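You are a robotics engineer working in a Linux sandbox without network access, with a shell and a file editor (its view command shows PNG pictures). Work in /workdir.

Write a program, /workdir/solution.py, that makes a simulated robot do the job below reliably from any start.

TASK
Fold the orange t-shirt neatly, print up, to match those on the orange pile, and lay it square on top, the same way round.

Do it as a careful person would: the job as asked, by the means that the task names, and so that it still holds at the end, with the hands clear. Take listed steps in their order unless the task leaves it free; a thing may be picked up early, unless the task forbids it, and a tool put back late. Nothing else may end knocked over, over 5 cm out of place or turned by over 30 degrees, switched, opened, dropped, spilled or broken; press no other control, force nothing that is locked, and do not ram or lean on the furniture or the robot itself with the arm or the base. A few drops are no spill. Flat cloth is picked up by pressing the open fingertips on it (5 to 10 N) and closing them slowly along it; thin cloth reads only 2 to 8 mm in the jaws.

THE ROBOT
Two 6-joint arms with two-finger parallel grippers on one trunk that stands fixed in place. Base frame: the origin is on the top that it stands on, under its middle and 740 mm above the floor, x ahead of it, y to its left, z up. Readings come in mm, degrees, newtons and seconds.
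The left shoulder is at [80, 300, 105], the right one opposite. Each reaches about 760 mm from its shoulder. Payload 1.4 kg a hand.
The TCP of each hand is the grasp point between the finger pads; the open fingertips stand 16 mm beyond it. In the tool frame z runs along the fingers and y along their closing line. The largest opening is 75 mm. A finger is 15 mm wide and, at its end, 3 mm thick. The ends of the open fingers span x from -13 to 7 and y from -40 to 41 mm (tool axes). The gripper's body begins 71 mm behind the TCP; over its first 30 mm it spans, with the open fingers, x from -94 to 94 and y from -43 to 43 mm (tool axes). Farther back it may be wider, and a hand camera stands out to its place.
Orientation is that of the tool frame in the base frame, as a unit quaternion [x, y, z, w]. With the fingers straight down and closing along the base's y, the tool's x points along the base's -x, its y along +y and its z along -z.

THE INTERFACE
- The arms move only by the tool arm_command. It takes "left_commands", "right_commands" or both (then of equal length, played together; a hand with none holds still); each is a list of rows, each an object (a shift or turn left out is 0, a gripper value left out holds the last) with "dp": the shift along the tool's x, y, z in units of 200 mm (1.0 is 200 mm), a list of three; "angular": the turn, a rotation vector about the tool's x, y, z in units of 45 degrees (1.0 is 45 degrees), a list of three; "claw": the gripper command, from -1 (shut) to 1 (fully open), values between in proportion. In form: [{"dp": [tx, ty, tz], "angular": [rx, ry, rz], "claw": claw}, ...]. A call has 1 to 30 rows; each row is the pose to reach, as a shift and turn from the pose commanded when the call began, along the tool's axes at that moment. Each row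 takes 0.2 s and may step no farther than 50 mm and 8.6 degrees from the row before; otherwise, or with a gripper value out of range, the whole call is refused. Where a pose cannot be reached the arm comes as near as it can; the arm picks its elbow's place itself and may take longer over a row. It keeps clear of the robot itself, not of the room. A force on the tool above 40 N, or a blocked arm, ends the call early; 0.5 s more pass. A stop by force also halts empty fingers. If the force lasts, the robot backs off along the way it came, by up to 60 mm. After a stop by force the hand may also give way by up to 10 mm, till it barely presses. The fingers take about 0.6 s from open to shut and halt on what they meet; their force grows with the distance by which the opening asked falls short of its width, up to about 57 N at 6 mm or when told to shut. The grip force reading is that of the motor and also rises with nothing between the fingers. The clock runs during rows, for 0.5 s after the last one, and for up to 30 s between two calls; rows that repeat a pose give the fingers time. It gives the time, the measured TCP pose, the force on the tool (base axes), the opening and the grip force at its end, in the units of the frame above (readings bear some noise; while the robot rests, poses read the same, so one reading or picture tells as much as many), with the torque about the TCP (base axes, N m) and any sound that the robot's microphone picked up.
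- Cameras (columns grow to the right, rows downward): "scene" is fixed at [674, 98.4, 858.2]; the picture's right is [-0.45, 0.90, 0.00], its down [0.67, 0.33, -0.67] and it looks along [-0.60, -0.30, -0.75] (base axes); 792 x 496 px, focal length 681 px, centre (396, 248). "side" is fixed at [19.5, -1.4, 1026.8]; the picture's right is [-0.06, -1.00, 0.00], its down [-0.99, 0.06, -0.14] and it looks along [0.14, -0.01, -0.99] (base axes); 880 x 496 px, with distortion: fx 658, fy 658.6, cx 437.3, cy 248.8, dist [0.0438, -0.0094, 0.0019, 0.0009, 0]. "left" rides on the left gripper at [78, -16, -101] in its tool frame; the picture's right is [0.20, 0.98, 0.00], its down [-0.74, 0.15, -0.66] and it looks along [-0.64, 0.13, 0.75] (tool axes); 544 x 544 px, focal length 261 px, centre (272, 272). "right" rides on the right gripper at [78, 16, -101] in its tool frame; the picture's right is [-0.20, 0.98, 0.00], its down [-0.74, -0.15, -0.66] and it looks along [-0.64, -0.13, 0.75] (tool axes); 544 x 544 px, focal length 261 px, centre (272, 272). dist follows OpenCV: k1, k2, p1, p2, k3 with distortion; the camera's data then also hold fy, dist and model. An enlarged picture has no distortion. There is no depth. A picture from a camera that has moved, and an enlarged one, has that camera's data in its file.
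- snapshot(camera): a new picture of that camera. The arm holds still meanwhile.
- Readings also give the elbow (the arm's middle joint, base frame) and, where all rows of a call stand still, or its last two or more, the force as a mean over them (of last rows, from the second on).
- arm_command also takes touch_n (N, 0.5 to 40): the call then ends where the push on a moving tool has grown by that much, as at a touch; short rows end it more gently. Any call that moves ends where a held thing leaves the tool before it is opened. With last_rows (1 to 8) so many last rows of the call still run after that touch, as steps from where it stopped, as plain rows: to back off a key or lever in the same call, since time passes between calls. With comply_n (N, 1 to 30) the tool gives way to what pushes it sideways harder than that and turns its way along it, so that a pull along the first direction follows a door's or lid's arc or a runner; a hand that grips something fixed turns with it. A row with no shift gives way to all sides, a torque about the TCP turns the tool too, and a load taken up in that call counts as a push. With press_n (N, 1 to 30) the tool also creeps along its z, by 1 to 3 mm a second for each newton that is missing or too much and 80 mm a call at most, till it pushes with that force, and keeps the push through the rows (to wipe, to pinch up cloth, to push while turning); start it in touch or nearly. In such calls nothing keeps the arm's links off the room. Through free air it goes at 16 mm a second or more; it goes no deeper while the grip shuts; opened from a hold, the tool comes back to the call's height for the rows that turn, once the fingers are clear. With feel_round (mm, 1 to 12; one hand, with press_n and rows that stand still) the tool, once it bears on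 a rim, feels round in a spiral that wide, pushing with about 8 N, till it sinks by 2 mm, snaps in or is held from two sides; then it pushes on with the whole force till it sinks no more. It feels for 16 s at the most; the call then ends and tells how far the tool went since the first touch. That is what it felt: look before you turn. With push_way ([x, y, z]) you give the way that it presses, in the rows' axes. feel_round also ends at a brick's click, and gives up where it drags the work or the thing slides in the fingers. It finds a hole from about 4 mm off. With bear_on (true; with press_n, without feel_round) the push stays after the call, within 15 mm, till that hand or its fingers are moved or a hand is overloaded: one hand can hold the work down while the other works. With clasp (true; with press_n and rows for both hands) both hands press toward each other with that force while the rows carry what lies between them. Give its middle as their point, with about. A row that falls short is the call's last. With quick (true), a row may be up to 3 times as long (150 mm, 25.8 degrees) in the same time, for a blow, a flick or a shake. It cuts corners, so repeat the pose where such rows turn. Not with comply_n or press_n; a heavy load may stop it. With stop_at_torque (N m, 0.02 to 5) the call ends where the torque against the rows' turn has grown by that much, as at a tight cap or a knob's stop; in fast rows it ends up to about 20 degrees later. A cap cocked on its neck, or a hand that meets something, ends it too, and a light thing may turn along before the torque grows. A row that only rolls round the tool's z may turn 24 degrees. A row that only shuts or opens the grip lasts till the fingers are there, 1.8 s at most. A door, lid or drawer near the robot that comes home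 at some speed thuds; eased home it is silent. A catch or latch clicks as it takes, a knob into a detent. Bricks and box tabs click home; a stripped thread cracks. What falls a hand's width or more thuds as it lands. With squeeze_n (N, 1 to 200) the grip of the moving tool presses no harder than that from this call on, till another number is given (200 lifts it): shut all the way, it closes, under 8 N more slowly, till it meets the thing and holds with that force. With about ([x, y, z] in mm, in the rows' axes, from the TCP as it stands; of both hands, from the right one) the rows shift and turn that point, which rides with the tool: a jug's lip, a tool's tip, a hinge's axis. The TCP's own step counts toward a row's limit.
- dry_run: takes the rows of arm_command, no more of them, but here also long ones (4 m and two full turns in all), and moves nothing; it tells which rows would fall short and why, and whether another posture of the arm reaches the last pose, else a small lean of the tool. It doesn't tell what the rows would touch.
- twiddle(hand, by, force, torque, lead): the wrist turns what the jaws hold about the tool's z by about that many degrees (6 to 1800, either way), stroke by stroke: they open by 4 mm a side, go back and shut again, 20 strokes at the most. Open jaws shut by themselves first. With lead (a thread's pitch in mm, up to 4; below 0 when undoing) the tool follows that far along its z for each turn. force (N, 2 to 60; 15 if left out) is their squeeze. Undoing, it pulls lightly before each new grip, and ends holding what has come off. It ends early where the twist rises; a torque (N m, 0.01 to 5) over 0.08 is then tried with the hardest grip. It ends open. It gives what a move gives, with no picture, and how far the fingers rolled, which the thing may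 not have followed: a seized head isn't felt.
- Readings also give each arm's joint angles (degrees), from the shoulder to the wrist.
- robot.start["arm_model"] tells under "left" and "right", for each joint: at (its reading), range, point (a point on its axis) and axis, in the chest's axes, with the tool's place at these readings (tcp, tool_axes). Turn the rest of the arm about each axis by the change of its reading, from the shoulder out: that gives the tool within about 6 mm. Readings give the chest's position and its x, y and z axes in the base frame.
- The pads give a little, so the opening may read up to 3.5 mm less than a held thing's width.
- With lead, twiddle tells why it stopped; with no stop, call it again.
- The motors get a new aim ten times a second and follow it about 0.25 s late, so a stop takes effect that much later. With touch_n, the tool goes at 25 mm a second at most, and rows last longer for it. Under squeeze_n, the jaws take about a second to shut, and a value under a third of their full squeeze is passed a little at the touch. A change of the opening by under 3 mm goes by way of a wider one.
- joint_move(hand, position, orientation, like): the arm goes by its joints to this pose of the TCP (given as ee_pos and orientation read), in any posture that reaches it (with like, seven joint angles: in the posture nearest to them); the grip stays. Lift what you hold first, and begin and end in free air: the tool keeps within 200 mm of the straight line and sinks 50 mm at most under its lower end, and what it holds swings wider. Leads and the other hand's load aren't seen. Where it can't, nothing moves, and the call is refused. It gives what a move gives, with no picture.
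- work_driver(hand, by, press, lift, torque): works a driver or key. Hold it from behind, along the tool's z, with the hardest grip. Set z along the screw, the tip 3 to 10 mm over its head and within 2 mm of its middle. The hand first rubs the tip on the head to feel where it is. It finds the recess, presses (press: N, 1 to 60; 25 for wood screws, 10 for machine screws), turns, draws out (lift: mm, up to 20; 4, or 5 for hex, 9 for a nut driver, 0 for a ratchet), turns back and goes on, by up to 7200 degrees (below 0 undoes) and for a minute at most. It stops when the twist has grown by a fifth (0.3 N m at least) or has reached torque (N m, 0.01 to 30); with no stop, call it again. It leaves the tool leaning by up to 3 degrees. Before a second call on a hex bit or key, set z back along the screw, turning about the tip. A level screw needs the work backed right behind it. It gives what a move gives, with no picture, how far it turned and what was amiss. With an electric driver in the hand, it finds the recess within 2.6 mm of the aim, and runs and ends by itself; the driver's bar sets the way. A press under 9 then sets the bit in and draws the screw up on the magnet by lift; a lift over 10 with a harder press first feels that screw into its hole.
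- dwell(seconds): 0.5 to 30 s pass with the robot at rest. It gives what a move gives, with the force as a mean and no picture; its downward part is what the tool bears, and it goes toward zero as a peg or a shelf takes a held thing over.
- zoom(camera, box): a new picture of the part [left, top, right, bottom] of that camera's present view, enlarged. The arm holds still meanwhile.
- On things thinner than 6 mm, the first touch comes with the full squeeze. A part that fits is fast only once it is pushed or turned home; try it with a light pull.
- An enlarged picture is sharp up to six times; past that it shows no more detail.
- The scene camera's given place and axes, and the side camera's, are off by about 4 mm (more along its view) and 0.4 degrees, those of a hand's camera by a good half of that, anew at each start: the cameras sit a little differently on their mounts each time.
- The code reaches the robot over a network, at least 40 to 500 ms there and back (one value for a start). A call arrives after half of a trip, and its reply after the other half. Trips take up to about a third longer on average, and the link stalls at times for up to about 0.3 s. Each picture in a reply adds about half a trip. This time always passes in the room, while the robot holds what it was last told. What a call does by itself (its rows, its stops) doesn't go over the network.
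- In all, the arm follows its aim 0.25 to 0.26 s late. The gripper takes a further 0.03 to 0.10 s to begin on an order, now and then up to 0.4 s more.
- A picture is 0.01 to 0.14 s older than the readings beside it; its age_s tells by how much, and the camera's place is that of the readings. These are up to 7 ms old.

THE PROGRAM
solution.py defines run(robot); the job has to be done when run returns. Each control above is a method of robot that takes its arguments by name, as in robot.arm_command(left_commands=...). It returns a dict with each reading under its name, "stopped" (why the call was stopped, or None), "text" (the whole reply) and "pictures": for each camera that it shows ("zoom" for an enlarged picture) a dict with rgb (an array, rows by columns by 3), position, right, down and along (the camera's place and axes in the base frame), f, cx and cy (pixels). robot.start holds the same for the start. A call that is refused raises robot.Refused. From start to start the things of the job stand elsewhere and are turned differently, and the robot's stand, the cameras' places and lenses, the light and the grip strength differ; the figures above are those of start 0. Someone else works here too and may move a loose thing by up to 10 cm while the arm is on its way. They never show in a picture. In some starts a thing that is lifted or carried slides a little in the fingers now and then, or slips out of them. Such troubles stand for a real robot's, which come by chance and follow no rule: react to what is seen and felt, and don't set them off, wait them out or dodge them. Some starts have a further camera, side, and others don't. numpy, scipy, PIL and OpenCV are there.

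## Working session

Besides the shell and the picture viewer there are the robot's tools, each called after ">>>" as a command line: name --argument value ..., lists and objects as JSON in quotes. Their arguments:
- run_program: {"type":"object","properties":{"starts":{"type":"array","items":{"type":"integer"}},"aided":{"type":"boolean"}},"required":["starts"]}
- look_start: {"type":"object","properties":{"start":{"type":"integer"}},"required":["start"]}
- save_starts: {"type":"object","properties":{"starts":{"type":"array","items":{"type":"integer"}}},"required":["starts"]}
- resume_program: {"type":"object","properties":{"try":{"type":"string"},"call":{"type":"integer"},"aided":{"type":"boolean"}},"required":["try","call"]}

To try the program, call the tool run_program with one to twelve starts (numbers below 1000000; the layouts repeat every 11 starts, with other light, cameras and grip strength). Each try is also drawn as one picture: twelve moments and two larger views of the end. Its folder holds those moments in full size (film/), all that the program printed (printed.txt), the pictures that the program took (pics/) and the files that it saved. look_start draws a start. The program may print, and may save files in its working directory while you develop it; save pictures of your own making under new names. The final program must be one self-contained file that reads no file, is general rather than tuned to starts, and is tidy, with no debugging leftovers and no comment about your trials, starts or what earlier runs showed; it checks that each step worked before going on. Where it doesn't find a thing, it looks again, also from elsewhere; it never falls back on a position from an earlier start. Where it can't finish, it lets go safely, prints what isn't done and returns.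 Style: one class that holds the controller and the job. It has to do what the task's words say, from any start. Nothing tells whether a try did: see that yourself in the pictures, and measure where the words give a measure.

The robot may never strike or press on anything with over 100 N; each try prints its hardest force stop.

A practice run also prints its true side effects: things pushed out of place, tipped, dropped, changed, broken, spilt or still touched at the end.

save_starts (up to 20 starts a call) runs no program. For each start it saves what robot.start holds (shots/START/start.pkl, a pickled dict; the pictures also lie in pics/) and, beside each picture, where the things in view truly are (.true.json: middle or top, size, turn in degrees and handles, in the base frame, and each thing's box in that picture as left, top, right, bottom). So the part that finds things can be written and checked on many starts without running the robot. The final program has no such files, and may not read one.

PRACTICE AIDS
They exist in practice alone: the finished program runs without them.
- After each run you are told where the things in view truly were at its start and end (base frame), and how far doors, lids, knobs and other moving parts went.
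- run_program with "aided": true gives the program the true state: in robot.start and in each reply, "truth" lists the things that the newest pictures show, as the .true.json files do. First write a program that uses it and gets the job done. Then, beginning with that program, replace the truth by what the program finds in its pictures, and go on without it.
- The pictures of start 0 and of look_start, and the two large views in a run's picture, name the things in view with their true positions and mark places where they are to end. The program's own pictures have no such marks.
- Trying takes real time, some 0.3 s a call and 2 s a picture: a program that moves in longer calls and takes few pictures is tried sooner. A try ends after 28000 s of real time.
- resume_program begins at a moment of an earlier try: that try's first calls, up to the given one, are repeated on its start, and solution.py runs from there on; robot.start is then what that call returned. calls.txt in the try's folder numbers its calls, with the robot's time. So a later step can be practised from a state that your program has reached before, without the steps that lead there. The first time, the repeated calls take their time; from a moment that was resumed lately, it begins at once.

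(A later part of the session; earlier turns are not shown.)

```bash
cd /workdir; sed -n 1,300p src/d_job.py
```

```text
    # ------------------------------------------------------- spreading the shirt

    def pinch_tip(self, view, tip, hands=HANDS):
        """Pinch a tip with the hand that suits it best; gives that hand, or None after a miss."""
        grip = self.grip_at(view, tip)
        return next(iter(self.pinch_any(*({hand: grip} for hand in hands)) or [None]))

    def draw_out(self, hand):
        """Let the shirt hang from one hand, then trail it across the table."""
        def to(x, y, z):
            at = [x, SIDE[hand] * y, z]
            return {hand: {'at': at, 'yaw': self.outward(hand, at), 'lean': 0}}

        self.move(to(290, 50, 350), to(290, -30, 600))
        self.move(to(290, -30, 490), to(290, -30, 610), to(290, -30, 490), to(290, -30, 600), quick=True)
        self.move(to(270, -170, 540), to(310, 290, 60))

    def take_ends(self, view, tip):
        """Take the shirt by a tip and by the end that then hangs lowest; false where that fails."""
        hand = self.pinch_tip(view, tip)
        for again in (True, True, False):
            if not hand:
                return False
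            self.draw_out(hand)
            for _ in range(2):
                view = self.look()
                distance = np.linalg.norm(view['points'] - self.pose(hand)[0][:2], axis=1)
                other = self.pinch_tip(view, view['points'][np.argmax(distance)], [OTHER[hand]])
                if other:
                    break
            if other and distance.max() > (400 if again else 250):
                return True
            self.release([hand])
            hand = other
        self.release()
        return False

    def hang_up(self, height, creased=False):
        """Raise the held edge level in front of the robot, pull it taut and shake the shirt out; gives its length.

        For a crease the hands turn along with it; else they face ahead.
        """
        left, right = (self.aim[hand][:2] for hand in HANDS)
        span, turn = np.linalg.norm(left - right), wrap(heading(left - right) - 90)
        legs = []
        for share, z in ((.1, 200), (.4, height - 100), (.7, height), (1, height)):
            middle = (1 - share) * (left + right) / 2 + share * np.array([385, 0])
            legs.append({})
            for hand in HANDS:
                at = np.r_[middle + SIDE[hand] * span / 2 * towards(90 + (1 - share) * turn), z]
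                at[0] = np.clip(at[0], 150 + .35 * z, self.wall - 70)
                yaw = self.aim[hand][3] - (share * turn if creased else min(1.5 * share, 1) * self.aim[hand][3])
                legs[-1][hand] = {'at': at, 'yaw': self.rolled(hand, at, yaw), 'lean': [0, -10 * SIDE[hand] * creased]}
        self.move(*legs)
        if not all(map(self.holds, HANDS)):
            raise RuntimeError('the shirt slipped from a hand')
        while span < 620:
            span += 40
            self.move({hand: {'at': [385, SIDE[hand] * span / 2, height]} for hand in HANDS})
            reached = self.pose('left')[0][1] - self.pose('right')[0][1]
            if span - reached > 20:
                break
        self.move(*({hand: {'at': [x, SIDE[hand] * (reached + 8) / 2, height]} for hand in HANDS}
                    for x in (310, 420, 310, 385)), quick=True)
        return reached + 8

    def lay_down(self, span, path, turn=0):
        """Take the hands, side by side and turned by an angle, through places for the middle between them."""
        apart = np.r_[span / 2 * towards(90 + turn), 0]
        self.move(*({hand: {'at': (at := middle + SIDE[hand] * apart), 'yaw': self.rolled(hand, at, self.aim[hand][3] + turn)}
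                     for hand in HANDS} for middle in path))

    def lay_across(self):
        """Hang the shirt up from both hands and lay it down towards the robot; true where a short edge is held."""
        span = self.hang_up(540)
        short = span < 375
        hang, far = (460, min(self.edge - 5, self.wall - 80, 500)) if short else (370, min(self.limit, 500))
        near = (115 if far > 460 else 100) + np.clip(span - 350, 0, 200) * .55
        middle = (far + near) / 2 if short else near
        height, slack = hang - (far - middle), max(hang - 50 - (far - near), 0)
        self.lay_down(span, [(far, 0, hang + 60), (far, 0, hang), (middle, 0, max(height, 50)),
                             (middle, 0, max(height - slack, 50)), (near, 0, 50)])
        return short

    def better_grip(self, view):
        """With the shirt laid down in both hands, take one step towards holding both hem corners.

        A hem that lies free is taken at once; a free hem corner pairs with the one that is held;
        holding both sleeves frees the hem. False where no such grip was got.
        """
        ends = {hand: self.pose(hand)[0][:2] for hand in HANDS}
        hem = self.find_hem(view)
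        if hem:
            self.release(rest=False)
            return self.pinch_hem(view, hem)
        sleeve, corner = self.find_sleeve(view), self.find_corner(view, ends)
        tip = sleeve[0] if sleeve else view['points'][np.argmax(view['points'][:, 0])]
        hand = min(HANDS, key=lambda h: np.linalg.norm(ends[h] - (sleeve[1] if sleeve else tip)))
        if sleeve and np.linalg.norm(ends[hand] - tip) > 310:
            hand = OTHER[hand]
        elif corner and not (sleeve and np.linalg.norm(corner[0] - tip) < 60):
            tip, hand = corner[0], OTHER[corner[1]]
        elif tip[0] < ends[hand][0] + 90:
            return False
        self.release([hand], rest=False)
        return bool(self.pinch_tip(view, tip, [hand]))

    def pinch_hem(self, view, corners):
        corners = sorted(corners, key=lambda corner: -corner[1])
        return bool(self.pinch_any({hand: self.grip_at(view, corner) for hand, corner in zip(HANDS, corners)}))

    def open_out(self, attempt):
        """Work round the shirt till it lies flat with its hem in both hands; gives its lie and the view, or None."""
        view = self.look()
        hem, sleeve = self.find_hem(view), self.find_sleeve(view)
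        outermost = view['points'][np.argmax(view['points'] @ towards(70 * np.sin(2.4 * attempt)))]
        if self.pinch_hem(view, hem) if hem else self.take_ends(view, sleeve[0] if sleeve and attempt else outermost):
            for _ in range(7):
                short = self.lay_across()
                view = self.look()
                lie, slack, body, sleeves = self.fit_pattern(view, 180)
                if short and body < 32 and sleeves < 72 and slack < 100:
                    return lie, view
                if not self.better_grip(view):
                    break
            self.release()
        return None

    # ----------------------------------------------------------------- folding

    def find_middle(self):
        """Let go of a shirt that lies print up; gives the view, its lie and the pattern points at which to halve it."""
        self.release()
        view = self.look()
        lie = self.read_lie(view, 180)
        across, along = self.in_pattern(lie, view['points']).T
        sides = np.percentile(across[np.abs(along - MIDDLE - 15) < 10], [1, 99])
        self.note('sides', lie, sides)
        if np.abs(np.abs(sides) - HEM[0]).max() > 45:
            raise RuntimeError('the shirt does not lie flat')
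        return view, lie, np.c_[sides + [30, -30], [MIDDLE] * 2]

    def turn_hem_up(self, lie):
        """Lay the hem of a shirt that lies face down on its collar; gives the view, its lie and points on the fold."""
        lie = np.r_[min(lie[0], self.edge + 45), lie[1:]]  # What hangs over the table's edge is not seen at its length.
        places = [np.minimum(np.r_[self.on_table(lie, (0, 6 + back)), z], [self.wall - 60, np.inf, np.inf]) for back, z in HEM_UP]
        self.lay_down(self.aim['left'][1] - self.aim['right'][1], places, wrap(lie[2] - 180))
        self.release()
        view = self.look(10)
        slope, bottom, _ = self.find_fold(view, lie)
        self.note('fold', lie, slope, bottom)
        self.stage('over', self.on_table(lie, (0, 120)), 270)
        if abs(bottom - HEM[1] / 2) > 35 or abs(slope) > .15:
            raise RuntimeError('the hem did not come to lie on the collar')
        return view, lie, [(across, bottom - 7 + slope * across) for across in (-130, 130)]

    def halve(self, lie, view):
        """Hang the flat shirt up by its middle and lay it print up, with its lower half under; gives it as measure does."""
        face_up = self.find_flask(view) is not None
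        view, lie, points = self.find_middle() if face_up else self.turn_hem_up(lie)
        spots = sorted(self.on_table(lie, points), key=lambda spot: -spot[1])
        if not self.pinch_any({hand: (spot, lie[2] + 90) for hand, spot in zip(HANDS, spots)},
                              play=10, least=dict.fromkeys(HANDS, TWO_LAYERS), view=view):
            raise RuntimeError('the middle could not be pinched')
        down = 180 * face_up  # The hands lay it down away from the side that bears the print.
        span, way = self.hang_up(330, creased=True), towards(down)[0] * self.hem_side
        centre = np.array([min(310, self.limit - 135 - 30 * towards(down)[0]), 60 * way])
        turn = 25 * way  # Aslant, so that both hands get at its side.
        self.lay_down(span, [np.r_[centre + (120 - back) * towards(down + turn), z] for back, z in HALVING], turn)
        self.release()
        return self.measure(down + turn)

    def measure(self, down):
        """The shirt folded in half, with its fold roughly towards `down`: the view of it, its pose and its length."""
        view = self.look(10)
        lie = self.read_lie(view, down)
        flask = self.on_table(lie, (0, FLASK_DOWN))
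        for _ in range(3):
            slope, bottom, waviness = self.find_fold(view, lie)
            down = lie[2] + np.degrees(np.arctan(slope))
            lie = np.r_[flask - FLASK_DOWN * towards(down), down]
        across, along = self.in_pattern(lie, view['points']).T
        top = np.percentile(along[np.abs(across) < 75], .3)
        self.note('measured', lie, top, bottom, waviness, across.min(), across.max(),
                  'tops', np.int_([along[np.abs(across - middle) < 3].min(initial=999) for middle in range(-160, 161, 20)]))
        self.stage('half', self.on_table(lie, (0, 120)), 270)
        if not (-22 < bottom - top - FOLDED_LENGTH < 16 and -32 < top < 12 and waviness < 8):
            raise RuntimeError('the shirt did not fold neatly in half')
        return {'view': view, 'pose': np.r_[self.on_table(lie, (0, (top + bottom) / 2)), wrap(down + 180)],
                'length': bottom - top, 'flask': FLASK_DOWN - (top + bottom) / 2}

    def take_side(self, half, side, target):
        """Pinch both ends of the fold line on the shirt's left (1) or right side, so that it can be turned to a pose.

        Gives the hold: the line's middle with the collar's heading, and each hand's place along the line,
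        the cloth that it has to spare across it, its error of aim and its yaw.
        """
        line, last = (np.r_[self.on_packet(pose, (0, side * SIDE_FOLD)), pose[2]] for pose in (half['pose'], target))
        ends = dict(zip(HANDS[::-self.hem_side], (half['length'] / 2 - 41, 18 - half['length'] / 2)))
        grips = {}
        for hand, end in ends.items():
            rolls = np.array([pose[2] - self.outward(hand, self.on_packet(pose, (end, 0))) for pose in (line, last)])
            back = min(0, 180, key=lambda back: (np.abs(wrap(rolls + back)) * [1.2, 1]).max())
            grips[hand] = self.on_packet(line, (end, 0)), line[2] + back
        pinched = self.pinch_any(grips, lift=20, play=10, backs=[0], view=half['view'],
                                 least=dict(zip(ends, (FOUR_LAYERS, TWO_LAYERS))))
        if not pinched:
            raise RuntimeError('the side could not be pinched')
        hold = {'line': line, 'side': side}
        for hand, (error, jaw) in pinched.items():
            at, axes = self.pose(hand)
            along, across = self.in_packet(line, (at + 14 * axes[:, 2])[:2] + error)
            hold[hand] = {'along': along, 'spare': side * across - (jaw - JAW) / 2,
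                          'error': self.in_packet(line, line[:2] + error), 'yaw': self.aim[hand][3] - line[2]}
        self.note('hold', hold)
        return hold

    def stop(self, hold, line, z, upright, error=0):
        """The hands' (place, yaw) for holding the shirt's side along a line.

        `upright` is how nearly the cloth hangs, and `error` the share of the hands' error at the pinch that is left.
        """
        stop = {}
        for hand in HANDS:
            grip = hold[hand]
            place = np.array([grip['along'] + (1 - error) * 5 * np.sign(grip['along']), (1 - upright) * hold['side'] * grip['spare']])
            tip = np.r_[self.on_packet(line, place - error * grip['error']), z + upright * grip['spare']]
            stop[hand] = tip, self.rolled(hand, tip, grip['yaw'] + line[2])
        return stop

    def follow(self, legs):
        """Carry the cloth in both hands leg by leg, making up for the arms' sag but not for the cloth's pull."""
        for leg in legs:
            along = unit(leg['left']['at'] - leg['right']['at'])
            pull = (self.lag('left') - self.lag('right')) @ along / 2 * along
            self.move({**{hand: {**leg[hand], 'at': leg[hand]['at'] + [.7, .7, 1] * (self.lag(hand) - SIDE[hand] * pull)}
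                          for hand in HANDS}, 'step': 25})
            if not all(map(self.holds, HANDS)):
                raise RuntimeError('the shirt slipped from a hand')

    def fold_sides(self, hold, target, path, height=0):
        """Hang the shirt up by the held side and lay it at a pose: the other side first, then the body back over it.

        The held side's sleeve trails under the body.
        """
        begin, side = hold['line'], hold['side']
        target = np.r_[target[:2], begin[2] + wrap(target[2] - begin[2])]
        lines = [(np.r_[self.on_packet(target, (0, side * (SIDE_FOLD - GATHERED - back))), target[2]], height + z, min(z / 200, 1))
                 for back, z in path + LETTING_GO]
        peeled, (first, top, _) = np.r_[self.on_packet(begin, (0, -side * 90)), begin[2]], lines[0]
        stops = [self.stop(hold, begin + k * (peeled - begin), z, k, 1)
                 for k, z in ((.2, 70), (.5, 130), (.8, 190), (1, 250), (1, 310), (1, 365))]
        stops += [self.stop(hold, peeled + k * (first - peeled), top, 1, 1 - k)
                  for k in np.linspace(0, 1, 2 + int(abs(target[2] - begin[2]) / 10))]
        *legs, down, opening, away = self.keep_apart(stops + [self.stop(hold, *line) for line in lines[1:]])
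        self.move(*({**leg, 'step': 30} for leg in legs[:len(stops)]))
        self.stage('hang', target, 300)
        self.follow(legs[len(stops):] + [down, down])
        self.stage('lay', target, 200)
        self.move({**{hand: {'by': opening[hand]['at'] - down[hand]['at'], 'lean': opening[hand]['lean'], 'jaw': JAW} for hand in HANDS},
                   'rows': 4, 'slowly': True}, {**away, 'step': 15})
        self.release()

    def set_aside(self, half):
        """Lay the halved shirt sideways, off the pile's side, which leaves the middle of the table to the pile."""
        target = np.array([min(self.limit + 5, 450) - SIDE_FOLD, -160 * self.pile_side, -90 * self.hem_side])
        self.fold_sides(self.take_side(half, self.hem_side, target), target, ASIDE)
        return self.measure(target[2] + 180)

    def prepare(self, attempt):
        """Get the shirt flat, folded in half and set aside; gives it as measure does, or None."""
        flat = self.open_out(attempt)
        return flat and self.set_aside(self.halve(*flat))

    # --------------------------------------------------------------- the pile

    @property
    def near_hand(self):
        return HANDS[self.pile_side < 0]

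    @staticmethod
    def on_packet(pose, point):
        """A point (towards the collar, to the left of that) of a folded shirt at pose (x, y, heading of the collar)."""
        return pose[:2] + point[0] * towards(pose[2]) + point[1] * towards(pose[2] + 90)

    @staticmethod
    def in_packet(pose, points):
        return (points - pose[:2]) @ towards(pose[2] + np.array([0, 90])).T

    def beyond(self, pose, points):
        """How far points lie outside a folded shirt at that pose."""
        return (np.abs(self.in_packet(pose, points)) - [FOLDED_LENGTH / 2, FOLDED_WIDTH / 2]).max(-1)

    def viewpoint(self, hand, centre, radius):
        """A goal from which the hand's camera sees a disc past the fingers, as nearly from above as may be."""
        picture = self.robot.start['pictures'][hand]
        at, axes = (np.array(self.robot.start[hand + '_ee_pos']),
                    Rotation.from_quat(self.robot.start[hand + '_orientation']).as_matrix())
        mount = axes.T @ (picture['position'] - at)
        optics = axes.T @ np.array([picture[axis] for axis in ('right', 'down', 'along')]).T
```

```bash
cd /workdir; sed -n 300,600p src/d_job.py; cat src/z_dev.py
```

```text
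        optics = axes.T @ np.array([picture[axis] for axis in ('right', 'down', 'along')]).T
        swing, reach, z, roll, tip, nod = (grid.ravel() for grid in np.meshgrid(
            self.outward(hand, centre) + np.arange(-45, 46, 15), np.arange(170, 421, 50), np.arange(220, 381, 40),
            np.arange(-100, 101, 25), np.arange(5, 56, 10), (0, -15, -30)))
        at = np.c_[BASE[hand][:2] + reach[:, None] * towards(swing), z]
        yaw = swing + roll
        lean = tip[:, None] * towards(swing) + nod[:, None] * towards(yaw)
        axes = tool_axes(yaw, lean)
        rim = np.c_[centre + radius * towards(np.arange(0, 360, 30)), np.full(12, 45)]
        eye = at + axes @ mount
        ray = (rim - eye[:, None]) @ (axes @ optics)
        column, row = (ray[..., k] / np.maximum(ray[..., 2], 1) * picture['f'] for k in (0, 1))
        outside = np.maximum.reduce([np.abs(column) - picture['cx'] + 15, -row - picture['cy'] + 15, row + 25]).max(1)
        cost = 5 * np.maximum(outside, 0) + np.linalg.norm(eye[:, :2] - centre, axis=1) + .3 * z
        k = np.argmin(np.where(self.free(hand, at, axes), cost, np.inf))
        return {'at': at[k], 'yaw': yaw[k], 'lean': lean[k], 'jaw': 75}

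    def overlook(self, hand, near, top, radius=185):
        """The folded shirt near a place, from above: its pose and its points as (towards the collar, left); or None."""
        self.swing(hand, self.viewpoint(hand, near, radius))
        picture = self.snapshot(hand)
        flask, collar, points = self.read_print(picture, near, top)
        if collar is None:
            return None
        pose, eye = np.r_[self.on_packet(np.r_[flask, collar], -FLASK), collar], np.asarray(picture['position'])
        return pose, self.in_packet(pose, points + (points - eye[:2]) * 14 / (eye[2] - top))  # The outline lies lower.

    def find_pile(self):
        """Look for the pile on both sides of the robot; it settles which way round the shirt is folded."""
        shown = sum(self.top_view(self.snapshot(camera), PILE_TOP)[0] * np.sign(MAP_Y) * (np.abs(np.abs(MAP_Y) - 550) < 130)
                    for camera in self.cameras).sum()
        for x, hand in product((170, 330, 60), sorted(HANDS, key=lambda hand: -SIDE[hand] * shown)):
            found = self.overlook(hand, np.array([x, 530 * SIDE[hand]]), PILE_TOP, 230)
            self.swing(hand, self.resting(hand))
            if found and SIDE[hand] * found[0][1] > 300:
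                self.pile, self.pile_side = found[0], SIDE[hand]
                self.hem_side = SIDE[hand] if abs(wrap(self.pile[2])) < 90 else -SIDE[hand]
                return True
        return False

    def locate_top(self, top):
        """The pile's uppermost shirt, as overlook gives it. Its print is also read from close by, where tilt does not tell."""
        hand, near, found = self.near_hand, self.pile[:2], None
        for radius, aside in ((185, 0), (215, 0), (250, 60), (250, -60)):
            found = self.overlook(hand, near + [aside, 0], top, radius) or found
            if found and np.linalg.norm(found[0][:2] - near) < 45:
                break
            near = found[0][:2] if found else near
        if not found:
            raise RuntimeError('the print on the pile does not show')
        flask = self.on_packet(found[0], FLASK)
        yaw = self.outward(hand, flask)
        self.swing(hand, {'at': np.r_[flask + 30 * towards(yaw), top + 60], 'yaw': yaw, 'lean': 0, 'jaw': 75})
        close = self.read_print(self.snapshot(hand), flask, top)[0]
        if close is not None and np.linalg.norm(close - flask) < 55:
            found[0][:2] += close - flask
        return found

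    def locate_pile(self):
        """Update the pile's pose; gives the points of all that is orange there."""
        seen, points = self.locate_top(self.top)
        collar = self.pile[2] + wrap(seen[2] - self.offset[2] - self.pile[2])
        self.pile = np.r_[self.on_packet(np.r_[seen[:2], collar], -self.offset), collar]
        return self.on_packet(seen, points.T[..., None])

    def stroke(self, pose, shift):
        """How the near hand slides the pile by a shift, its fingers square to a side and in line with the middle.

        Gives (cost, first goal, last place), with the fingertips at the height of the table.
        """
        hand, way, distance = self.near_hand, heading(shift), np.linalg.norm(shift)
        skew = wrap(way - pose[2], 90)
        half = (FOLDED_LENGTH if abs(wrap(way - pose[2], 180)) < 45 else FOLDED_WIDTH) / 2
        tips = pose[:2] + (np.linspace(-35, distance, 5) - (half + 8) / np.cos(np.radians(skew)))[:, None] * towards(way)
        foot = BASE[hand][:2] + np.array(list(product((-35, 35), np.arange(-100, 101, 25))))
        room = self.beyond(pose, foot - np.linspace(0, 1, 11)[:, None, None] * shift).min(1)
        room = room.min() + max(25 - room[0], 0)
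        if room < 0 or cdist(tips, foot).min() < 70 or cdist(tips, BASE[hand][None, :2]).min() < 160:
            return np.inf, None, None
        tip, back = (grid.ravel() for grid in np.meshgrid(np.arange(-25, 6, 5.), (0, 180)))
        outward = self.outward(hand, tips[2])
        yaw, lean = outward + wrap(way - skew + back - outward), tip[:, None] * towards(way - skew)
        axes = np.repeat(tool_axes(yaw, lean), 5, 0)
        at = np.tile(np.c_[tips, np.zeros(5)], (len(yaw), 1)) - 16 * axes[:, :, 2]
        cost = ((tip - 4) / np.where(back, 9, 4)) ** 2 + (skew / 18) ** 2 + np.exp(3 - room / 6)
        cost[~self.free(hand, at + 8 * UP, axes).reshape(-1, 5).all(1)] = np.inf
        k = np.argmin(cost)
        return cost[k], {'at': at[5 * k], 'yaw': yaw[k], 'lean': lean[k], 'jaw': 75}, at[5 * k + 4]

    def next_stroke(self, goal):
        """The shift that begins the best way of one or two strokes round the arm's foot to a pose; None where none helps."""
        start, offset = np.r_[self.pile[:2], goal[2]], goal[:2] - self.pile[:2]
        ways = towards(goal[2] + np.add.outer(np.arange(0, 360, 90), np.arange(-28, 29, 7)))
        routes = [[way * (way @ offset)] for way in ways.reshape(-1, 2) if way @ offset > 15]
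        for side, turn in product(range(4), (1, 3)):
            for pair in map(np.array, product(ways[side], ways[(side + turn) % 4])):
                lengths = np.linalg.solve(pair.T, offset)
                if lengths.min() > 25:
                    routes.append(pair * lengths[:, None])
        best = (offset @ offset / 150, None)
        for shifts in routes:
            cost, pose = np.sum((offset - np.sum(shifts, 0)) ** 2) / 150, start
            for shift in shifts:
                if cost < best[0]:
                    cost += 2.5 + self.stroke(pose, shift)[0]
                    pose = pose + np.r_[shift, 0]
            if cost < best[0]:
                best = cost, shifts[0]
        return best[1]

    def feel_table(self, hand, goal):
        """Lower the fingertips to a goal on the table; gives the height that they read there, or None on the pile."""
        above = goal['at'] + (self.top + 45) * UP
        self.swing(hand, {**goal, 'at': above})
        for height in sorted({self.top - 20, PILE_TOP - 20, 0}, reverse=True):
            self.move({hand: {'at': goal['at'] + height * UP}, 'step': 15})
            if self.lag(hand)[2] < -18:
                self.move({hand: {'at': above}})
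                return None
        self.move({hand: {'by': -14 * UP}})
        return self.pose(hand)[0][2] - goal['at'][2]

    def push(self, begin, end):
        """Push the pile's lowest shirt along, with the open fingertips just clear of the table, where they would jam."""
        hand, way = self.near_hand, unit(end - begin['at'])
        for back in (0, 25):
            start = begin['at'] - back * way
            floor = self.feel_table(hand, {**begin, 'at': start})
            if floor is not None:
                break
        else:
            raise RuntimeError('the fingers came down on the pile')
        height = floor + 13
        self.move({hand: {'at': start + height * UP}})
        with suppress(RuntimeError):  # A stroke that is stopped is made up for by the next one.
            for at in np.linspace(start, end + 8 * way, 2 + int(np.linalg.norm(end - start) / 45))[1:]:
                self.move({hand: {'at': at + height * UP}, 'step': 15})
                jammed = self.lag(hand) @ way > 28
                height = max(height + (3 if jammed else .5 * (floor + 7 + at[2] - self.pose(hand)[0][2])), floor + 9)
        self.move({hand: {'by': 5 * UP - 35 * way}}, {hand: {'by': (self.top + 35) * UP}})

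    def slide_pile(self, goal):
        """Slide the pile as near to a pose as strokes bring it; gives its points as last seen."""
        points = self.locate_pile() if self.unsure else None
        for _ in range(9):
            shift = self.next_stroke(goal)
            if shift is None:
                break
            _, begin, end = self.stroke(np.r_[self.pile[:2], goal[2]], shift)
            left = shift * (.45 if np.linalg.norm(shift) > 215 else 0)  # A long way is checked midway.
            self.unsure = True
            self.push(begin, end - np.r_[left, 0])
            self.pile = np.r_[self.pile[:2] + shift - left, goal[2]]
            points = self.locate_pile()
        self.unsure = False
        self.swing(self.near_hand, self.resting(self.near_hand))
        return points

    def fetch_pile(self, half):
        """Slide the pile up to the halved shirt, where both hands reach it one behind the other."""
        self.locate_pile()
        if self.home is None:
            self.home = self.pile
        x = 325 + .3 * self.pile_side * wrap(self.home[2], 180)
        places = [np.array([x, self.pile_side * y, self.home[2]]) for y in range(115, 201, 5)]
        cloth = half['view']['outline']
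        self.slide_pile(next((place for place in places if self.beyond(place, cloth).min() > 45), places[-1]))

    def return_pile(self):
        """Slide the pile back to where it stood; true where it is there."""
        self.slide_pile(self.home)
        return np.linalg.norm(self.pile[:2] - self.home[:2]) < 35

    # ----------------------------------------------------------------- stacking

    def misfit(self, half, target, before):
        """The worst measure, in mm, of how the folded shirt lies on the pile, which looked as `before` without it."""
        cloth = self.top_view(self.snapshot(self.cameras[0]), EDGE_HEIGHT)[0]
        added = ndimage.binary_opening(cloth & ~ndimage.binary_dilation(before, iterations=2)) & (np.abs(MAP_Y) < 380)
        overhang = self.beyond(target, np.c_[MAP_X[added], MAP_Y[added]]).max(initial=0)
        seen, _ = self.locate_top(PACKET_TOP)
        self.swing(self.near_hand, self.resting(self.near_hand))
        self.top, self.offset = PACKET_TOP, np.r_[self.in_packet(self.pile, seen[:2]), wrap(seen[2] - self.pile[2])]
        shift = self.in_packet(self.pile, self.on_packet(seen, FLASK)) + [half['flask'], 0]
        self.stage('laid', self.pile, 190)
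        self.note('laid', self.offset, 'shift', shift, 'overhang', overhang)
        return max(overhang, 1.1 * np.abs(shift).max(), 2.4 * abs(self.offset[2]))

    def stack(self, half):
        """Fold the halved shirt's sides under as it is laid on the pile; gives its misfit."""
        self.fetch_pile(half)
        half, target = self.measure(half['pose'][2] + 180), self.pile
        picture = self.snapshot(self.cameras[0])
        flask, collar, _ = self.read_print(picture, self.on_packet(target, FLASK), PILE_TOP)
        if collar is not None and np.linalg.norm(flask - self.on_packet(target, FLASK)) < 35 and abs(wrap(collar - target[2])) < 8:
            target = np.r_[self.on_packet(np.r_[flask, collar], -FLASK), collar]
        self.note('target', target, collar)
        before = self.top_view(picture, EDGE_HEIGHT)[0]
        self.fold_sides(self.take_side(half, -self.hem_side, target), target, STACKING, PILE_TOP)
        return self.misfit(half, target, before)

    def clear_pile(self):
        """Take the shirt off the pile, or from beside it, and set it down in the middle of the table."""
        view = self.look()
        away = self.beyond(self.pile, view['points'])
        if away.max() > 90:
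            hand = self.pinch_tip(view, view['points'][np.argmax(away)])
        else:
            grips = ({self.near_hand: (self.pile[:2], self.pile[2] + turn)} for turn in (0, 90))
            hand = self.pinch_any(*grips, height=PILE_TOP + 10) and self.near_hand
        if not hand:
            return False
        side = self.pile_side
        for at in (np.r_[self.aim[hand][:2], 250], [290, 100 * side, 560], [290, -60 * side, 560], [290, -170 * side, 430],
                   [290, -200 * side, 110]):
            self.move({hand: {'at': self.ahead(at), 'yaw': self.outward(hand, self.ahead(at)), 'lean': 0}})
        self.release([hand])
        self.top, self.offset, self.unsure = PILE_TOP, np.zeros(3), True
        return True

    # ------------------------------------------------------------------ the job

    def stage(self, *a):
        pass

    note = stage

    def attempt(self, step, *arguments):
        """A step's result; where it goes wrong, the hands let go and return to rest, and the result is None."""
        try:
            return step(*arguments)
        except (RuntimeError, self.robot.Refused) as trouble:
            print('Trouble:', trouble)
            self.recover()
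            return None

    def job(self):
        """Fold and stack the shirt, afresh where it does not come out right; gives what is left undone."""
        self.recover()
        self.survey_table()
        if not any(self.attempt(self.find_pile) for _ in range(2)):
            return 'the pile was not found, so the shirt is not folded'
        for tries_left in range(self.TRIES - 1, -1, -1):
            half = next(filter(None, (self.attempt(self.prepare, attempt) for attempt in range(8))), None)
            if not half:
                return 'the shirt could not be folded neatly and is not on the pile'
            misfit = self.attempt(self.stack, half)
            square = misfit is not None and misfit < 23
            if not square and tries_left:
                any(self.attempt(self.clear_pile) for _ in range(3))
            if self.home is not None and not any(self.attempt(self.return_pile) for _ in range(3)):
                return 'the pile is not back in its place' + ('' if square else ', and the shirt is not square on it')
            if square:
                return None
        return 'the shirt does not lie square on the pile'

    TRIES = 4

    def run(self):
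        try:
            undone = self.job()
        except (RuntimeError, self.robot.Refused) as trouble:
            undone = f'the work was broken off: {trouble}'
            with suppress(RuntimeError, self.robot.Refused):
                self.recover()
        print(f'Not done: {undone}.' if undone else 'The shirt lies folded on its pile.')


def run(robot):
    ShirtFolder(robot).run()


import os, pickle, time, traceback
class Spy:
    def __init__(s,robot): s.r=robot; s.start=robot.start; s.Refused=robot.Refused; s.n=0; s.f=open('log.txt','w'); s.t0=time.time(); s.truth=None; s.pile=None; s.piles={}; s.clock=0; s.note(robot.start)
    def note(s,r):
        for t in r.get('truth') or []:
            if t['name']=='orange t-shirt': s.truth=t
            if t['name'].startswith('folded'): s.piles[t['centre'][2]>22]=t
            if t['name'].startswith('folded') and t['centre'][2]>22: s.pile=t
    def say(s,*a): print(*[np.round(x,1).tolist() if isinstance(x,(np.ndarray,float,np.floating)) else x for x in a],file=s.f,flush=True)
    def __getattr__(s,name):
        def call(**k):
            r=getattr(s.r,name)(**k); s.n+=1; s.note(r); s.clock=r.get('clock') or s.clock
            odd=[l[:260] for l in r['text'].split('\n') if not l.startswith(('left_','right_','left joints','right joints','stops so','chest','clock','truth'))]
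            if name=='arm_command':
                import sys; fr=sys._getframe(); names=[]
                while fr: names.append(fr.f_code.co_name); fr=fr.f_back
                hs=[h for h in HANDS if h+'_commands' in k]
                s.say('#%d'%s.n,'/'.join([n for n in names if n not in('call','move','wrapped')][:2][::-1]),len(k[hs[0]+'_commands']),'t=%.0f/%.0f'%(s.clock,time.time()-s.t0),*['%s%s F%s w%s'%(h[0],np.int_(r[h+'_ee_pos']).tolist(),np.int_(r[h+'_contact_force']).tolist(),r[h+'_grip_width']) for h in hs],odd or '')
            elif name not in('snapshot','zoom') and 'every row' not in r['text']: s.say('#%d'%s.n,name,odd)
            return r
        return call
class Dev(ShirtFolder):
    def px(s,p): return int((860-p[1])/2),int((680-p[0])/2)
    def flush(s):
        if getattr(s,'im',None) is not None: cv2.imwrite(s.imname,s.im[20:330,230:630])
    def look(s,*a):
        import sys; v=super().look(*a); r=s.robot; who=sys._getframe(1).f_code.co_name
        s.im=np.ascontiguousarray(v['rgb'][...,::-1]); s.imname='v%03d_%s.png'%(r.n,who)
        if r.truth:
            for p,t in zip(r.truth['own_corners']+[r.truth['neck']],'HHSSN'): cv2.putText(s.im,t,(s.px(p)[0]-3,s.px(p)[1]+3),0,0.3,(255,255,255),1)
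            r.say('   T',np.int_(r.truth['own_corners']).tolist(),np.int_(r.truth['neck']).tolist(),r.truth['lies_open'],r.truth['top_z'])
        r.say('   look',who,'area',v['mask'].sum()*4,'print',v['print'].sum())
        pickle.dump(dict(mask=np.packbits(v['mask']),seen=np.packbits(v['seen']),rgb=cv2.imencode('.jpg',v['rgb'],[1,97])[1],truth=r.truth,edge=s.edge,wall=s.wall),open(s.imname[:-3]+'pkl','wb'))
        s.flush(); return v
    def fit_pattern(s,v,down):
        lie,k,b,sl=super().fit_pattern(v,down); s.robot.say('   fit',down,lie,float(k),float(b),float(sl))
        if b<55:
            P=np.vstack([PATTERN[::-1]*[-1,1],PATTERN]); P=P-np.outer(P[:,1]>260,[0,k])
            cv2.polylines(s.im,[np.array([s.px(p) for p in s.on_table(lie,P)])],False,(0,255,0),1); cv2.putText(s.im,'%.0f %.0f %.0f'%(k,b,sl),(470,45),0,.7,(0,255,255),1); s.flush()
        return lie,k,b,sl
    def pinch_any(s,*c,**k):
        for g in c[0].values(): cv2.circle(s.im,s.px(g[0]),6,(255,255,0),2)
        s.flush(); o=super().pinch_any(*c,**k)
        if not o: s.robot.say('   NOPINCH',c)
        return o
    def hang_up(s,*a,**k):
        if s.robot.clock>s.t0+s.limit_t and a[0]>500 or s.robot.clock>s.t0+s.limit_t+150: raise TimeoutError
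        o=super().hang_up(*a,**k); s.robot.say('   span',o)
        if a[0]<500: cv2.imwrite('z%03d_hang.jpg'%s.robot.n,s.snapshot('scene')['rgb'][...,::-1]); s.robot.say('   STAGE mid',s.robot.truth)
        return o
    limit_t=430
    def pinch(s,goals,*a):
        ok=super().pinch(goals,*a); s.robot.say('   PINCH',ok,*[(h,np.int_(g['at'][:2]).tolist(),int(g.get('yaw',0)),np.int_(g.get('lean',0)).tolist()) for h,g in goals.items()]); return ok
    def stage(s,name,pose,half):
        s.closeup(name,pose,half,50 if name in('hang','zed','laid') else 10); s.robot.say('   STAGE',name,s.robot.truth)
    def note(s,*a):
        s.robot.say('   NOTE',*a); s.robot.say('   slabs',s.slabs(),'believed',s.pile)
    def slabs(s): return [np.int_(np.r_[t['centre'][:2],wrap(t['yaw']+90)]).tolist() for k,t in sorted(s.robot.piles.items())]
    def read_print(s,p,near,top):
        o=super().read_print(p,near,top); n=s.robot.n; cv2.imwrite('h%03d.jpg'%n,p['rgb'][...,::-1]); pickle.dump(dict(p=p,near=near,top=top,piles=s.robot.piles,truth=s.robot.truth,pose={h:s.pose(h) for h in HANDS}),open('h%03d.pkl'%n,'wb'))
        s.robot.say('   read',o[0],o[1],o[2] is not None and len(o[2])*4); return o
    def aim_error(s,hand,view,spot):
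        snap=s.snapshot; p=snap(hand); s.snapshot=lambda c:p; o=super().aim_error(hand,view,spot); del s.snapshot; n=s.robot.n
        cv2.imwrite('a%03d.jpg'%n,p['rgb'][...,::-1]); pickle.dump(dict(p=p,mask=view['mask'],spot=spot,hand=hand,pose={h:s.pose(h) for h in HANDS}),open('a%03d.pkl'%n,'wb')); s.robot.say('   aim',hand,o); return o
    def return_pile(s):
        return True if s.SKIP else super().return_pile()
    SKIP=False
    def locate_pile(s,*a):
        o=super().locate_pile(*a); s.robot.say('   located',s.pile,'slabs',s.slabs()); return o
    def push(s,b,e):
        w=unit((e-b['at'])[:2]); s.robot.say('   push',int(heading(w)),int(np.linalg.norm(e-b['at'])-35),'skew',int(wrap(heading(w)-s.pile[2],90)),'lean',int(round(np.linalg.norm(b['lean'])*np.sign(b['lean']@w))),'from',s.pile); super().push(b,e)
    def next_stroke(s,goal):
        s.robot.say('   route',goal); return super().next_stroke(goal)
    def feel_table(s,*a):
        o=super().feel_table(*a); s.robot.say('   floor',o); return o
    def attempt(s,step,*a):
        try: return step(*a)
        except (RuntimeError,s.robot.Refused) as e:
            s.robot.say('   TROUBLE',step.__name__,str(e)[:200]); print('Trouble %.0f:'%s.robot.clock,step.__name__,str(e)[:100]); s.recover()
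    TRIES=2
    def closeup(s,name,c,half=200,z=10):
        for cam in s.cameras:
            p=s.robot.start['pictures'][cam]; P=np.array([[c[0]+i*half,c[1]+j*half,z] for i in(-1,1) for j in(-1,1)]); u,v,_=s.project(p,P); h,w=p['rgb'].shape[:2]
            box=[int(max(u.min(),0)),int(max(v.min(),0)),int(min(u.max(),w)),int(min(v.max(),h))]
            if box[2]-box[0]>40 and box[3]-box[1]>40:
                q=s.robot.zoom(camera=cam,box=box)['pictures']['zoom']; nm='z%03d_%s_%s'%(s.robot.n,name,cam); cv2.imwrite(nm+'.jpg',q['rgb'][...,::-1],[1,97])
                pickle.dump(dict(p={k:v for k,v in q.items() if k!='rgb'},pose={h:s.pose(h) for h in HANDS},truth=s.robot.truth,piles=s.robot.piles,pile=s.pile),open(nm+'.pkl','wb'))
    def job(s):
        s.t0=s.robot.start['clock']
        if s.t0>100:
            s.rest_joints={h:[0,25,0,75,80,90,0] for h in HANDS}
            return s.resumed()
        o=super().job(); s.closeup('end',s.pile,190,50); print('t',s.robot.clock); return o
    def stack(s,half):
        o=super().stack(half); s.robot.say('   MISFIT',o); print('misfit',round(o,1),'at',int(s.robot.clock))
        return 99 if int(os.getcwd().split('start')[-1])%3==0 else min(o,0)
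    cleared=False
    def clear_pile(s):
        o=super().clear_pile(); s.cleared=True; s.robot.say('   CLEARED',o); s.closeup('cleared',(300,0),330,20); return o
    def prepare(s,attempt):
        if s.cleared: raise TimeoutError
        return super().prepare(attempt)
    def find_pile(s):
        o=super().find_pile()
        s.robot.say('edge',s.edge,s.wall,s.pile,s.pile_side,s.hem_side); return o
def run(robot):
    spy=Spy(robot)
    if 'left' not in (robot.start.get('pictures') or {}) or 'scene' not in robot.start['pictures']:
        spy.start=dict(robot.start); spy.start['pictures']={c:spy.snapshot(camera=c)['pictures'][c] for c in('side','scene','left','right')}
    try: Dev(spy).run()
    except TimeoutError: print('out of time')
    except Exception: print(traceback.format_exc()[-700:])
```

```bash
cd /workdir; cat dev/mockx.py dev/cover.py dev/feas.py dev/ed.py dev/lg.sh dev/hist.py dev/fin.py; ls dev runs | head -150
```

```text
"""kinematic check of the whole job"""
exec(open('/workdir/dev/mock.py').read().split("def front(")[0])
np.set_printoptions(precision=1,suppress=True,legacy='1.25')
C=ShirtFolder
fmt=lambda g:[(h,np.int_(v['at']).tolist(),int(v['yaw']),np.int_(v['lean']).tolist()) for h,v in g.items()]
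ka=C.keep_apart
def keep_apart(s,stops):
    o=ka(s,stops); B={h:solve_arm(h,np.array([g[h]['at'] for g in o]),tool_axes(np.array([g[h]['yaw'] for g in o]),np.array([g[h]['lean'] for g in o])))[1] for h in HANDS}
    print('   ka',len(o),'gap',int(np.diag(arm_gaps(B['left'],B['right'])).min()),'lean',[int(max(np.linalg.norm(g[h]['lean']) for g in o)) for h in HANDS],fmt(o[-1])); return o
C.keep_apart=keep_apart
pi=C.pinch
def pinch(s,g,*a): print('   pinch',fmt(g),'gap',int(arm_gaps(*(solve_arm(h,*(p[None] for p in s.sent[h]))[1] for h in HANDS))[0,0])); return pi(s,g,*a)
C.pinch=pinch
def whole(edge,wall,pile,down,verbose,tilt=0,back=True,front=True):
    r,F=make(edge,wall,verbose); F.limit=edge-(12 if wall>1e4 else 56)
    T=dict(pile=np.array(pile,float),err=np.array([4,-8,2.]),top=None)
    F.snapshot=lambda c:dict(position=np.array([0,0,1e5])); F.top_view=lambda p,h:(MAP_Y*pile[1]>0,);F.aim_error=lambda h,v,sp:-.8*F.aim[h][4:6]; ft=F.feel_table; F.feel_table=lambda h,g:(ft(h,g),5)[1]
    def rp(p,near,top):
        P=T['pile'] if T['top'] is None else np.r_[F.on_packet(T['pile'],T['top']),T['pile'][2]+T['top'][2]]
        return F.on_packet(P,FLASK),P[2],F.on_packet(P,np.array(list(product((-122,0,122),(-107,107)))).T[...,None])
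    F.read_print=rp; pu=F.push
    def push(b,e):
        w=unit((e-b['at'])[:2]); d=np.linalg.norm(e-b['at'])-35; print('   push',int(heading(w)),int(d),'skew',int(wrap(heading(w)-F.pile[2],90)),'lean',int(round(np.linalg.norm(b['lean'])*np.sign(b['lean']@w))),'yaw',int(b['yaw']),'from',F.pile); pu(b,e); T['pile'][:2]+=d*w
    F.push=push
    F.look=lambda *a:poly(F.on_table(T['lie'],T['shape'])); F.read_lie=lambda v,d:T['lie'].copy()
    F.find_pile()
    if 'H' in os.environ: F.HX,F.HY,F.HT=map(float,os.environ['H'].split())
    far=min(edge-5,wall-80,500)
    r.span=340; assert F.pinch_any({'left':([F.limit-10,150],-135),'right':([F.limit-10,-150],135)}); F.lay_across()
    T['lie']=np.array([far+(20 if down else 45),20,180+tilt]); T['shape']=full; r.span=300
    F.find_flask=lambda v:(1 if down else None)
    ld=F.lay_down
    def lay_down(span,path,turn=0):
        ld(span,path,turn)
        if path[0][2]<200: T['shape']=clip(-999,999,240); return
        d=down+turn+tilt/2; T['lie']=np.r_[path[-1][:2]-224*towards(d),d]; T['shape']=clip(-999,999,244)
    F.lay_down=lay_down; fs=F.fold_sides
    def fold_sides(hold,target,path,height=0):
        o=fs(hold,target,path,height); T['lie']=np.r_[F.on_packet(target,(122,0)),target[2]+180]; T['shape']=clip(*sorted((105*hold['side'],-170*hold['side'])),244)*[-1,1]*[-1,1]
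        if height: P=target+T['err']; T['top']=np.r_[F.in_packet(T['pile'],P[:2]),P[2]-T['pile'][2]]
        return o
    F.fold_sides=fold_sides
    half=F.halve(T['lie'].copy(),None); print('  half',half['pose'],half['length'],half['flask'])
    half=F.set_aside(half); print('  aside',half['pose'],half['view']['points'].min(0),half['view']['points'].max(0))
    if back:
        F.RELAY=float(os.environ.get('RELAY',20))
        print('  stack',F.stack(half),F.pile); print('  back',F.return_pile(),T['pile'],int(r.t))
if __name__=='__main__':
    import traceback
    for i in map(int,os.environ.get('ONLY','0 1 2 3 4 5 6 7 8 9 10').split()):
        for down in map(int,os.environ.get('DOWN','180').split()):
            print('==',i,PILES[i],down)
            try: whole(*PILES[i],down,bool(os.environ.get('V')),float(os.environ.get('TILT',0)),not os.environ.get('FRONT'))
            except (RuntimeError,AssertionError) as e: print('ERR',traceback.format_exc()[-500:])
exec(open('/workdir/dev/mock.py').read().split("def front(")[0])
def put(F,h,at,lean=(0,0)):
    aim=np.r_[at,F.outward(h,at),lean,45]; A=F.postures(h,aim[None])[0]
    F.state={**F.state,h+'_ee_pos':aim[:3],h+'_orientation':Rotation.from_matrix(A).as_quat()}
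def seen(F,st,c):
    p=dict(st['pictures'][c]); p['rgb']=np.full_like(p['rgb'],128); return F.top_view(p,5)[1]
if __name__=='__main__':
  T=[]
  for s in range(40):
    st=pickle.load(open(f'/workdir/shots/{s}/start.pkl','rb')); F=ShirtFolder(R(st)); edge,F.wall,pile=PILES[s%11]; F.pile_side=np.sign(pile[1])
    area=(MAP_X>130)&(MAP_X<min(edge+20,560))&(np.abs(MAP_Y)<290); P=(np.abs(MAP_X-325)<150)&(np.abs(MAP_Y-F.pile_side*150)<165)
    o=[]
    for h in HANDS: put(F,h,[320,345*SIDE[h],360])
    a,b=seen(F,st,'side'),seen(F,st,'scene'); o+=[a[area].mean(),b[area].mean(),(a|b)[area].mean(),a[P].mean()]
    for at in([320,300,150],[240,340,300],[170,480,310],[60,520,310]):
        for h in HANDS: put(F,h,np.array(at)*[1,SIDE[h],1])
        a2,b2=seen(F,st,'side'),seen(F,st,'scene'); o+=[-1,b2[area].mean(),(a2|b2)[area].mean(),(a|b|a2|b2)[area].mean()]
    print('%2d'%s,' '.join('|' if v<0 else '%3d'%(100*v) for v in o))
"""feasible pile places for the stacking"""
exec(open('/workdir/dev/mock.py').read().split("def front(")[0])
def trial(edge,wall,ps,hs,target,L=245,aside=160,ah=0,err=(0,0,0,0)):
    r,F=make(edge,wall,False,hs); F.pile_side=ps; side=-hs
    F.move=lambda *l,**k:None; F.follow=lambda l:None; F.release=lambda:None
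    pose=np.array([min(F.limit+5,450)-SIDE_FOLD+8,-(aside-10)*ps,-90*hs+ah]); half=dict(pose=pose,length=L,view=None)
    def pinch_any(grips,**k):
        cost,goals=F.best_pair({h:F.pinch_poses(h,*g,0,play=10,backs=[0]) for h,g in grips.items()},(-15,65))
        if cost>=30: return None
        for h,g in goals.items():
            F.aim[h]=np.r_[g['at'][:2],35,g['yaw'],g['lean'],0]; A=tool_axes(F.aim[h][3:4],F.aim[h][None,4:6])[0]
            F.state={**F.state,h+'_ee_pos':F.aim[h][:3],h+'_orientation':Rotation.from_matrix(A).as_quat()}
        return {h:(np.zeros(2),JAW) for h in goals}
    F.pinch_any=pinch_any; ka=F.keep_apart; out={}
    def keep(stops):
        o=ka(stops); B={h:solve_arm(h,np.array([g[h]['at'] for g in o]),tool_axes(np.array([g[h]['yaw'] for g in o]),np.array([g[h]['lean'] for g in o])))[1] for h in HANDS}
        out['gap']=np.diag(arm_gaps(B['left'],B['right'])).min(); out['o']=o; out['lean']=max(np.linalg.norm(g[h]['lean']) for g in o[-5:] for h in HANDS); return o
    F.keep_apart=keep
    try: F.fold_sides(F.take_side(half,side,target),target,STACKING,PILE_TOP)
    except RuntimeError as e: return None,str(e)
    return out,''
if __name__=='__main__':
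    for hd in map(int,sys.argv[1].split()):
        print('heading',hd)
        ps=1 if abs(wrap(hd))>90 else -1
        for x in(370,345,320,295,270):
            row=[]
            for y in(110,140,170,200,225):
                o,e=trial(*((450,np.inf) if ps>0 else (int(os.environ.get('W',600)),)*2),ps,-1,np.array([x,ps*y,hd*1.]))
                row.append('%3d/%2d'%(o['gap'],o['lean']) if o else '  '+e[4:8])
            print(x,*row,flush=True)
def sub(f,a,b):
    f='/workdir/src/'+f; s=open(f).read(); assert s.count(a)==1,(f,a,s.count(a)); open(f,'w').write(s.replace(a,b))
def between(f,a,b,new):
    f='/workdir/src/'+f; s=open(f).read(); i=s.index(a); j=s.index(b,i) if b else len(s); open(f,'w').write(s[:i]+new+s[j:])
#!/bin/bash
grep -v -E "push/|feel_table|swing|   read |slabs \[|route|floor|/travel|hang_up/|/release " $1/log.txt | sed "s/STAGE \([a-z0-9]*\).*own_corners/STAGE \1/; s/'lies_open.*top_z/top_z/" | cut -c1-${2:-200}
import sys,re
for d in sys.argv[1:]:
    out=[]; t=0
    for l in open(d+'/log.txt'):
        m=re.search(r' t=(\d+)/',l)
        if m: t=m.group(1)
        if l.startswith('   span'): out.append('s%d'%float(l.split()[1]))
        elif l.startswith('   look open_out'): out.append('[%dk p%d]'%(int(l.split()[3])/1000,int(l.split()[5])/100))
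        elif l.startswith('   look take_ends'): out.append('te')
        elif l.startswith('   fit'):
            k,b,sl=map(float,l.split()[-3:]); out.append('f%.0f/%.0f/%.0f'%(k,b,sl) if b<45 else '')
        elif 'NOPINCH' in l: out.append('MISS')
        elif 'TROUBLE' in l: out.append('!!@%s\n      '%t)
        elif 'NOTE sides' in l: out.append('HALVE@%s'%t)
        elif 'NOTE measured' in l:
            v=l.split(']')[1].split(); out.append('M(%s %.0f..%.0f sd%s)'%(l.split(',')[2].split(']')[0],float(v[1]),float(v[2]),v[3]))
        elif 'NOTE laid' in l: out.append('LAID@%s'%t)
    print(d[-7:],' '.join(o for o in out if o))
import sys,pickle,glob,re,numpy as np
tw=lambda a:np.array([np.cos(np.radians(a)),np.sin(np.radians(a))])
for d in sys.argv[1:]:
    for f in sorted(glob.glob(d+'/z*_laid_side.pkl')+glob.glob(d+'/z*_end_side.pkl')):
        q=pickle.load(open(f,'rb')); p=q['piles'].get(True); t=q['truth']
        if not p or not t: continue
        a=p['yaw']+90; R=np.array([tw(a),tw(a+90)]); g=lambda x:np.int_((np.array(x)[...,:2]-p['centre'][:2])@R.T).tolist()
        print(f[5:-9],np.int_(p['centre'][:2]),a,'neck',g(t['neck']),'own',g(t['own_corners']),'ext',g(t['corners']),'top',t['top_z'])
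dev:
base0.py
base1.py
base2.py
chain.py
cover.py
e3.py
ed.py
feas.py
fin.py
hi.py
hist.py
kin.py
lg.sh
m.py
mock.py
mockx.py
rect.py
rows.py
tips.py
top.py
util.py
vis1.py

runs:
002_start9
004_start9
005_start3
005_start5
005_start6
005_start9
006_start0
006_start1
006_start10
006_start11
006_start2
006_start3
006_start4
006_start5
006_start6
006_start7
006_start8
006_start9
007_start0
007_start1
007_start10
007_start11
007_start2
007_start3
007_start4
007_start5
007_start6
007_start7
007_start8
007_start9
008_start3
009_start2
010_start0
010_start1
010_start10
010_start11
010_start2
010_start3
010_start4
010_start5
010_start6
010_start7
010_start8
010_start9
011_start0
011_start1
011_start10
011_start11
011_start2
011_start3
011_start4
011_start5
011_start6
011_start7
011_start8
011_start9
012_start11
012_start12
012_start13
012_start14
012_start15
012_start16
012_start17
012_start18
012_start19
012_start20
012_start21
012_start22
013_start11
013_start12
013_start13
013_start14
013_start15
013_start16
013_start17
013_start18
013_start19
013_start20
013_start21
013_start22
014_start11
014_start12
014_start13
014_start14
014_start15
014_start16
014_start17
014_start18
014_start19
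014_start20
014_start21
015_start12
015_start13
015_start14
015_start15
015_start16
015_start17
016_start11
016_start12
016_start13
016_start14
016_start15
016_start16
016_start17
016_start18
016_start19
016_start20
016_start21
017_start11
017_start12
017_start13
017_start14
017_start15
017_start16
017_start17
017_start18
017_start19
017_start20
017_start21
018_start18
019_start18
020_start18
021_start18
022_start18
023_start18
```

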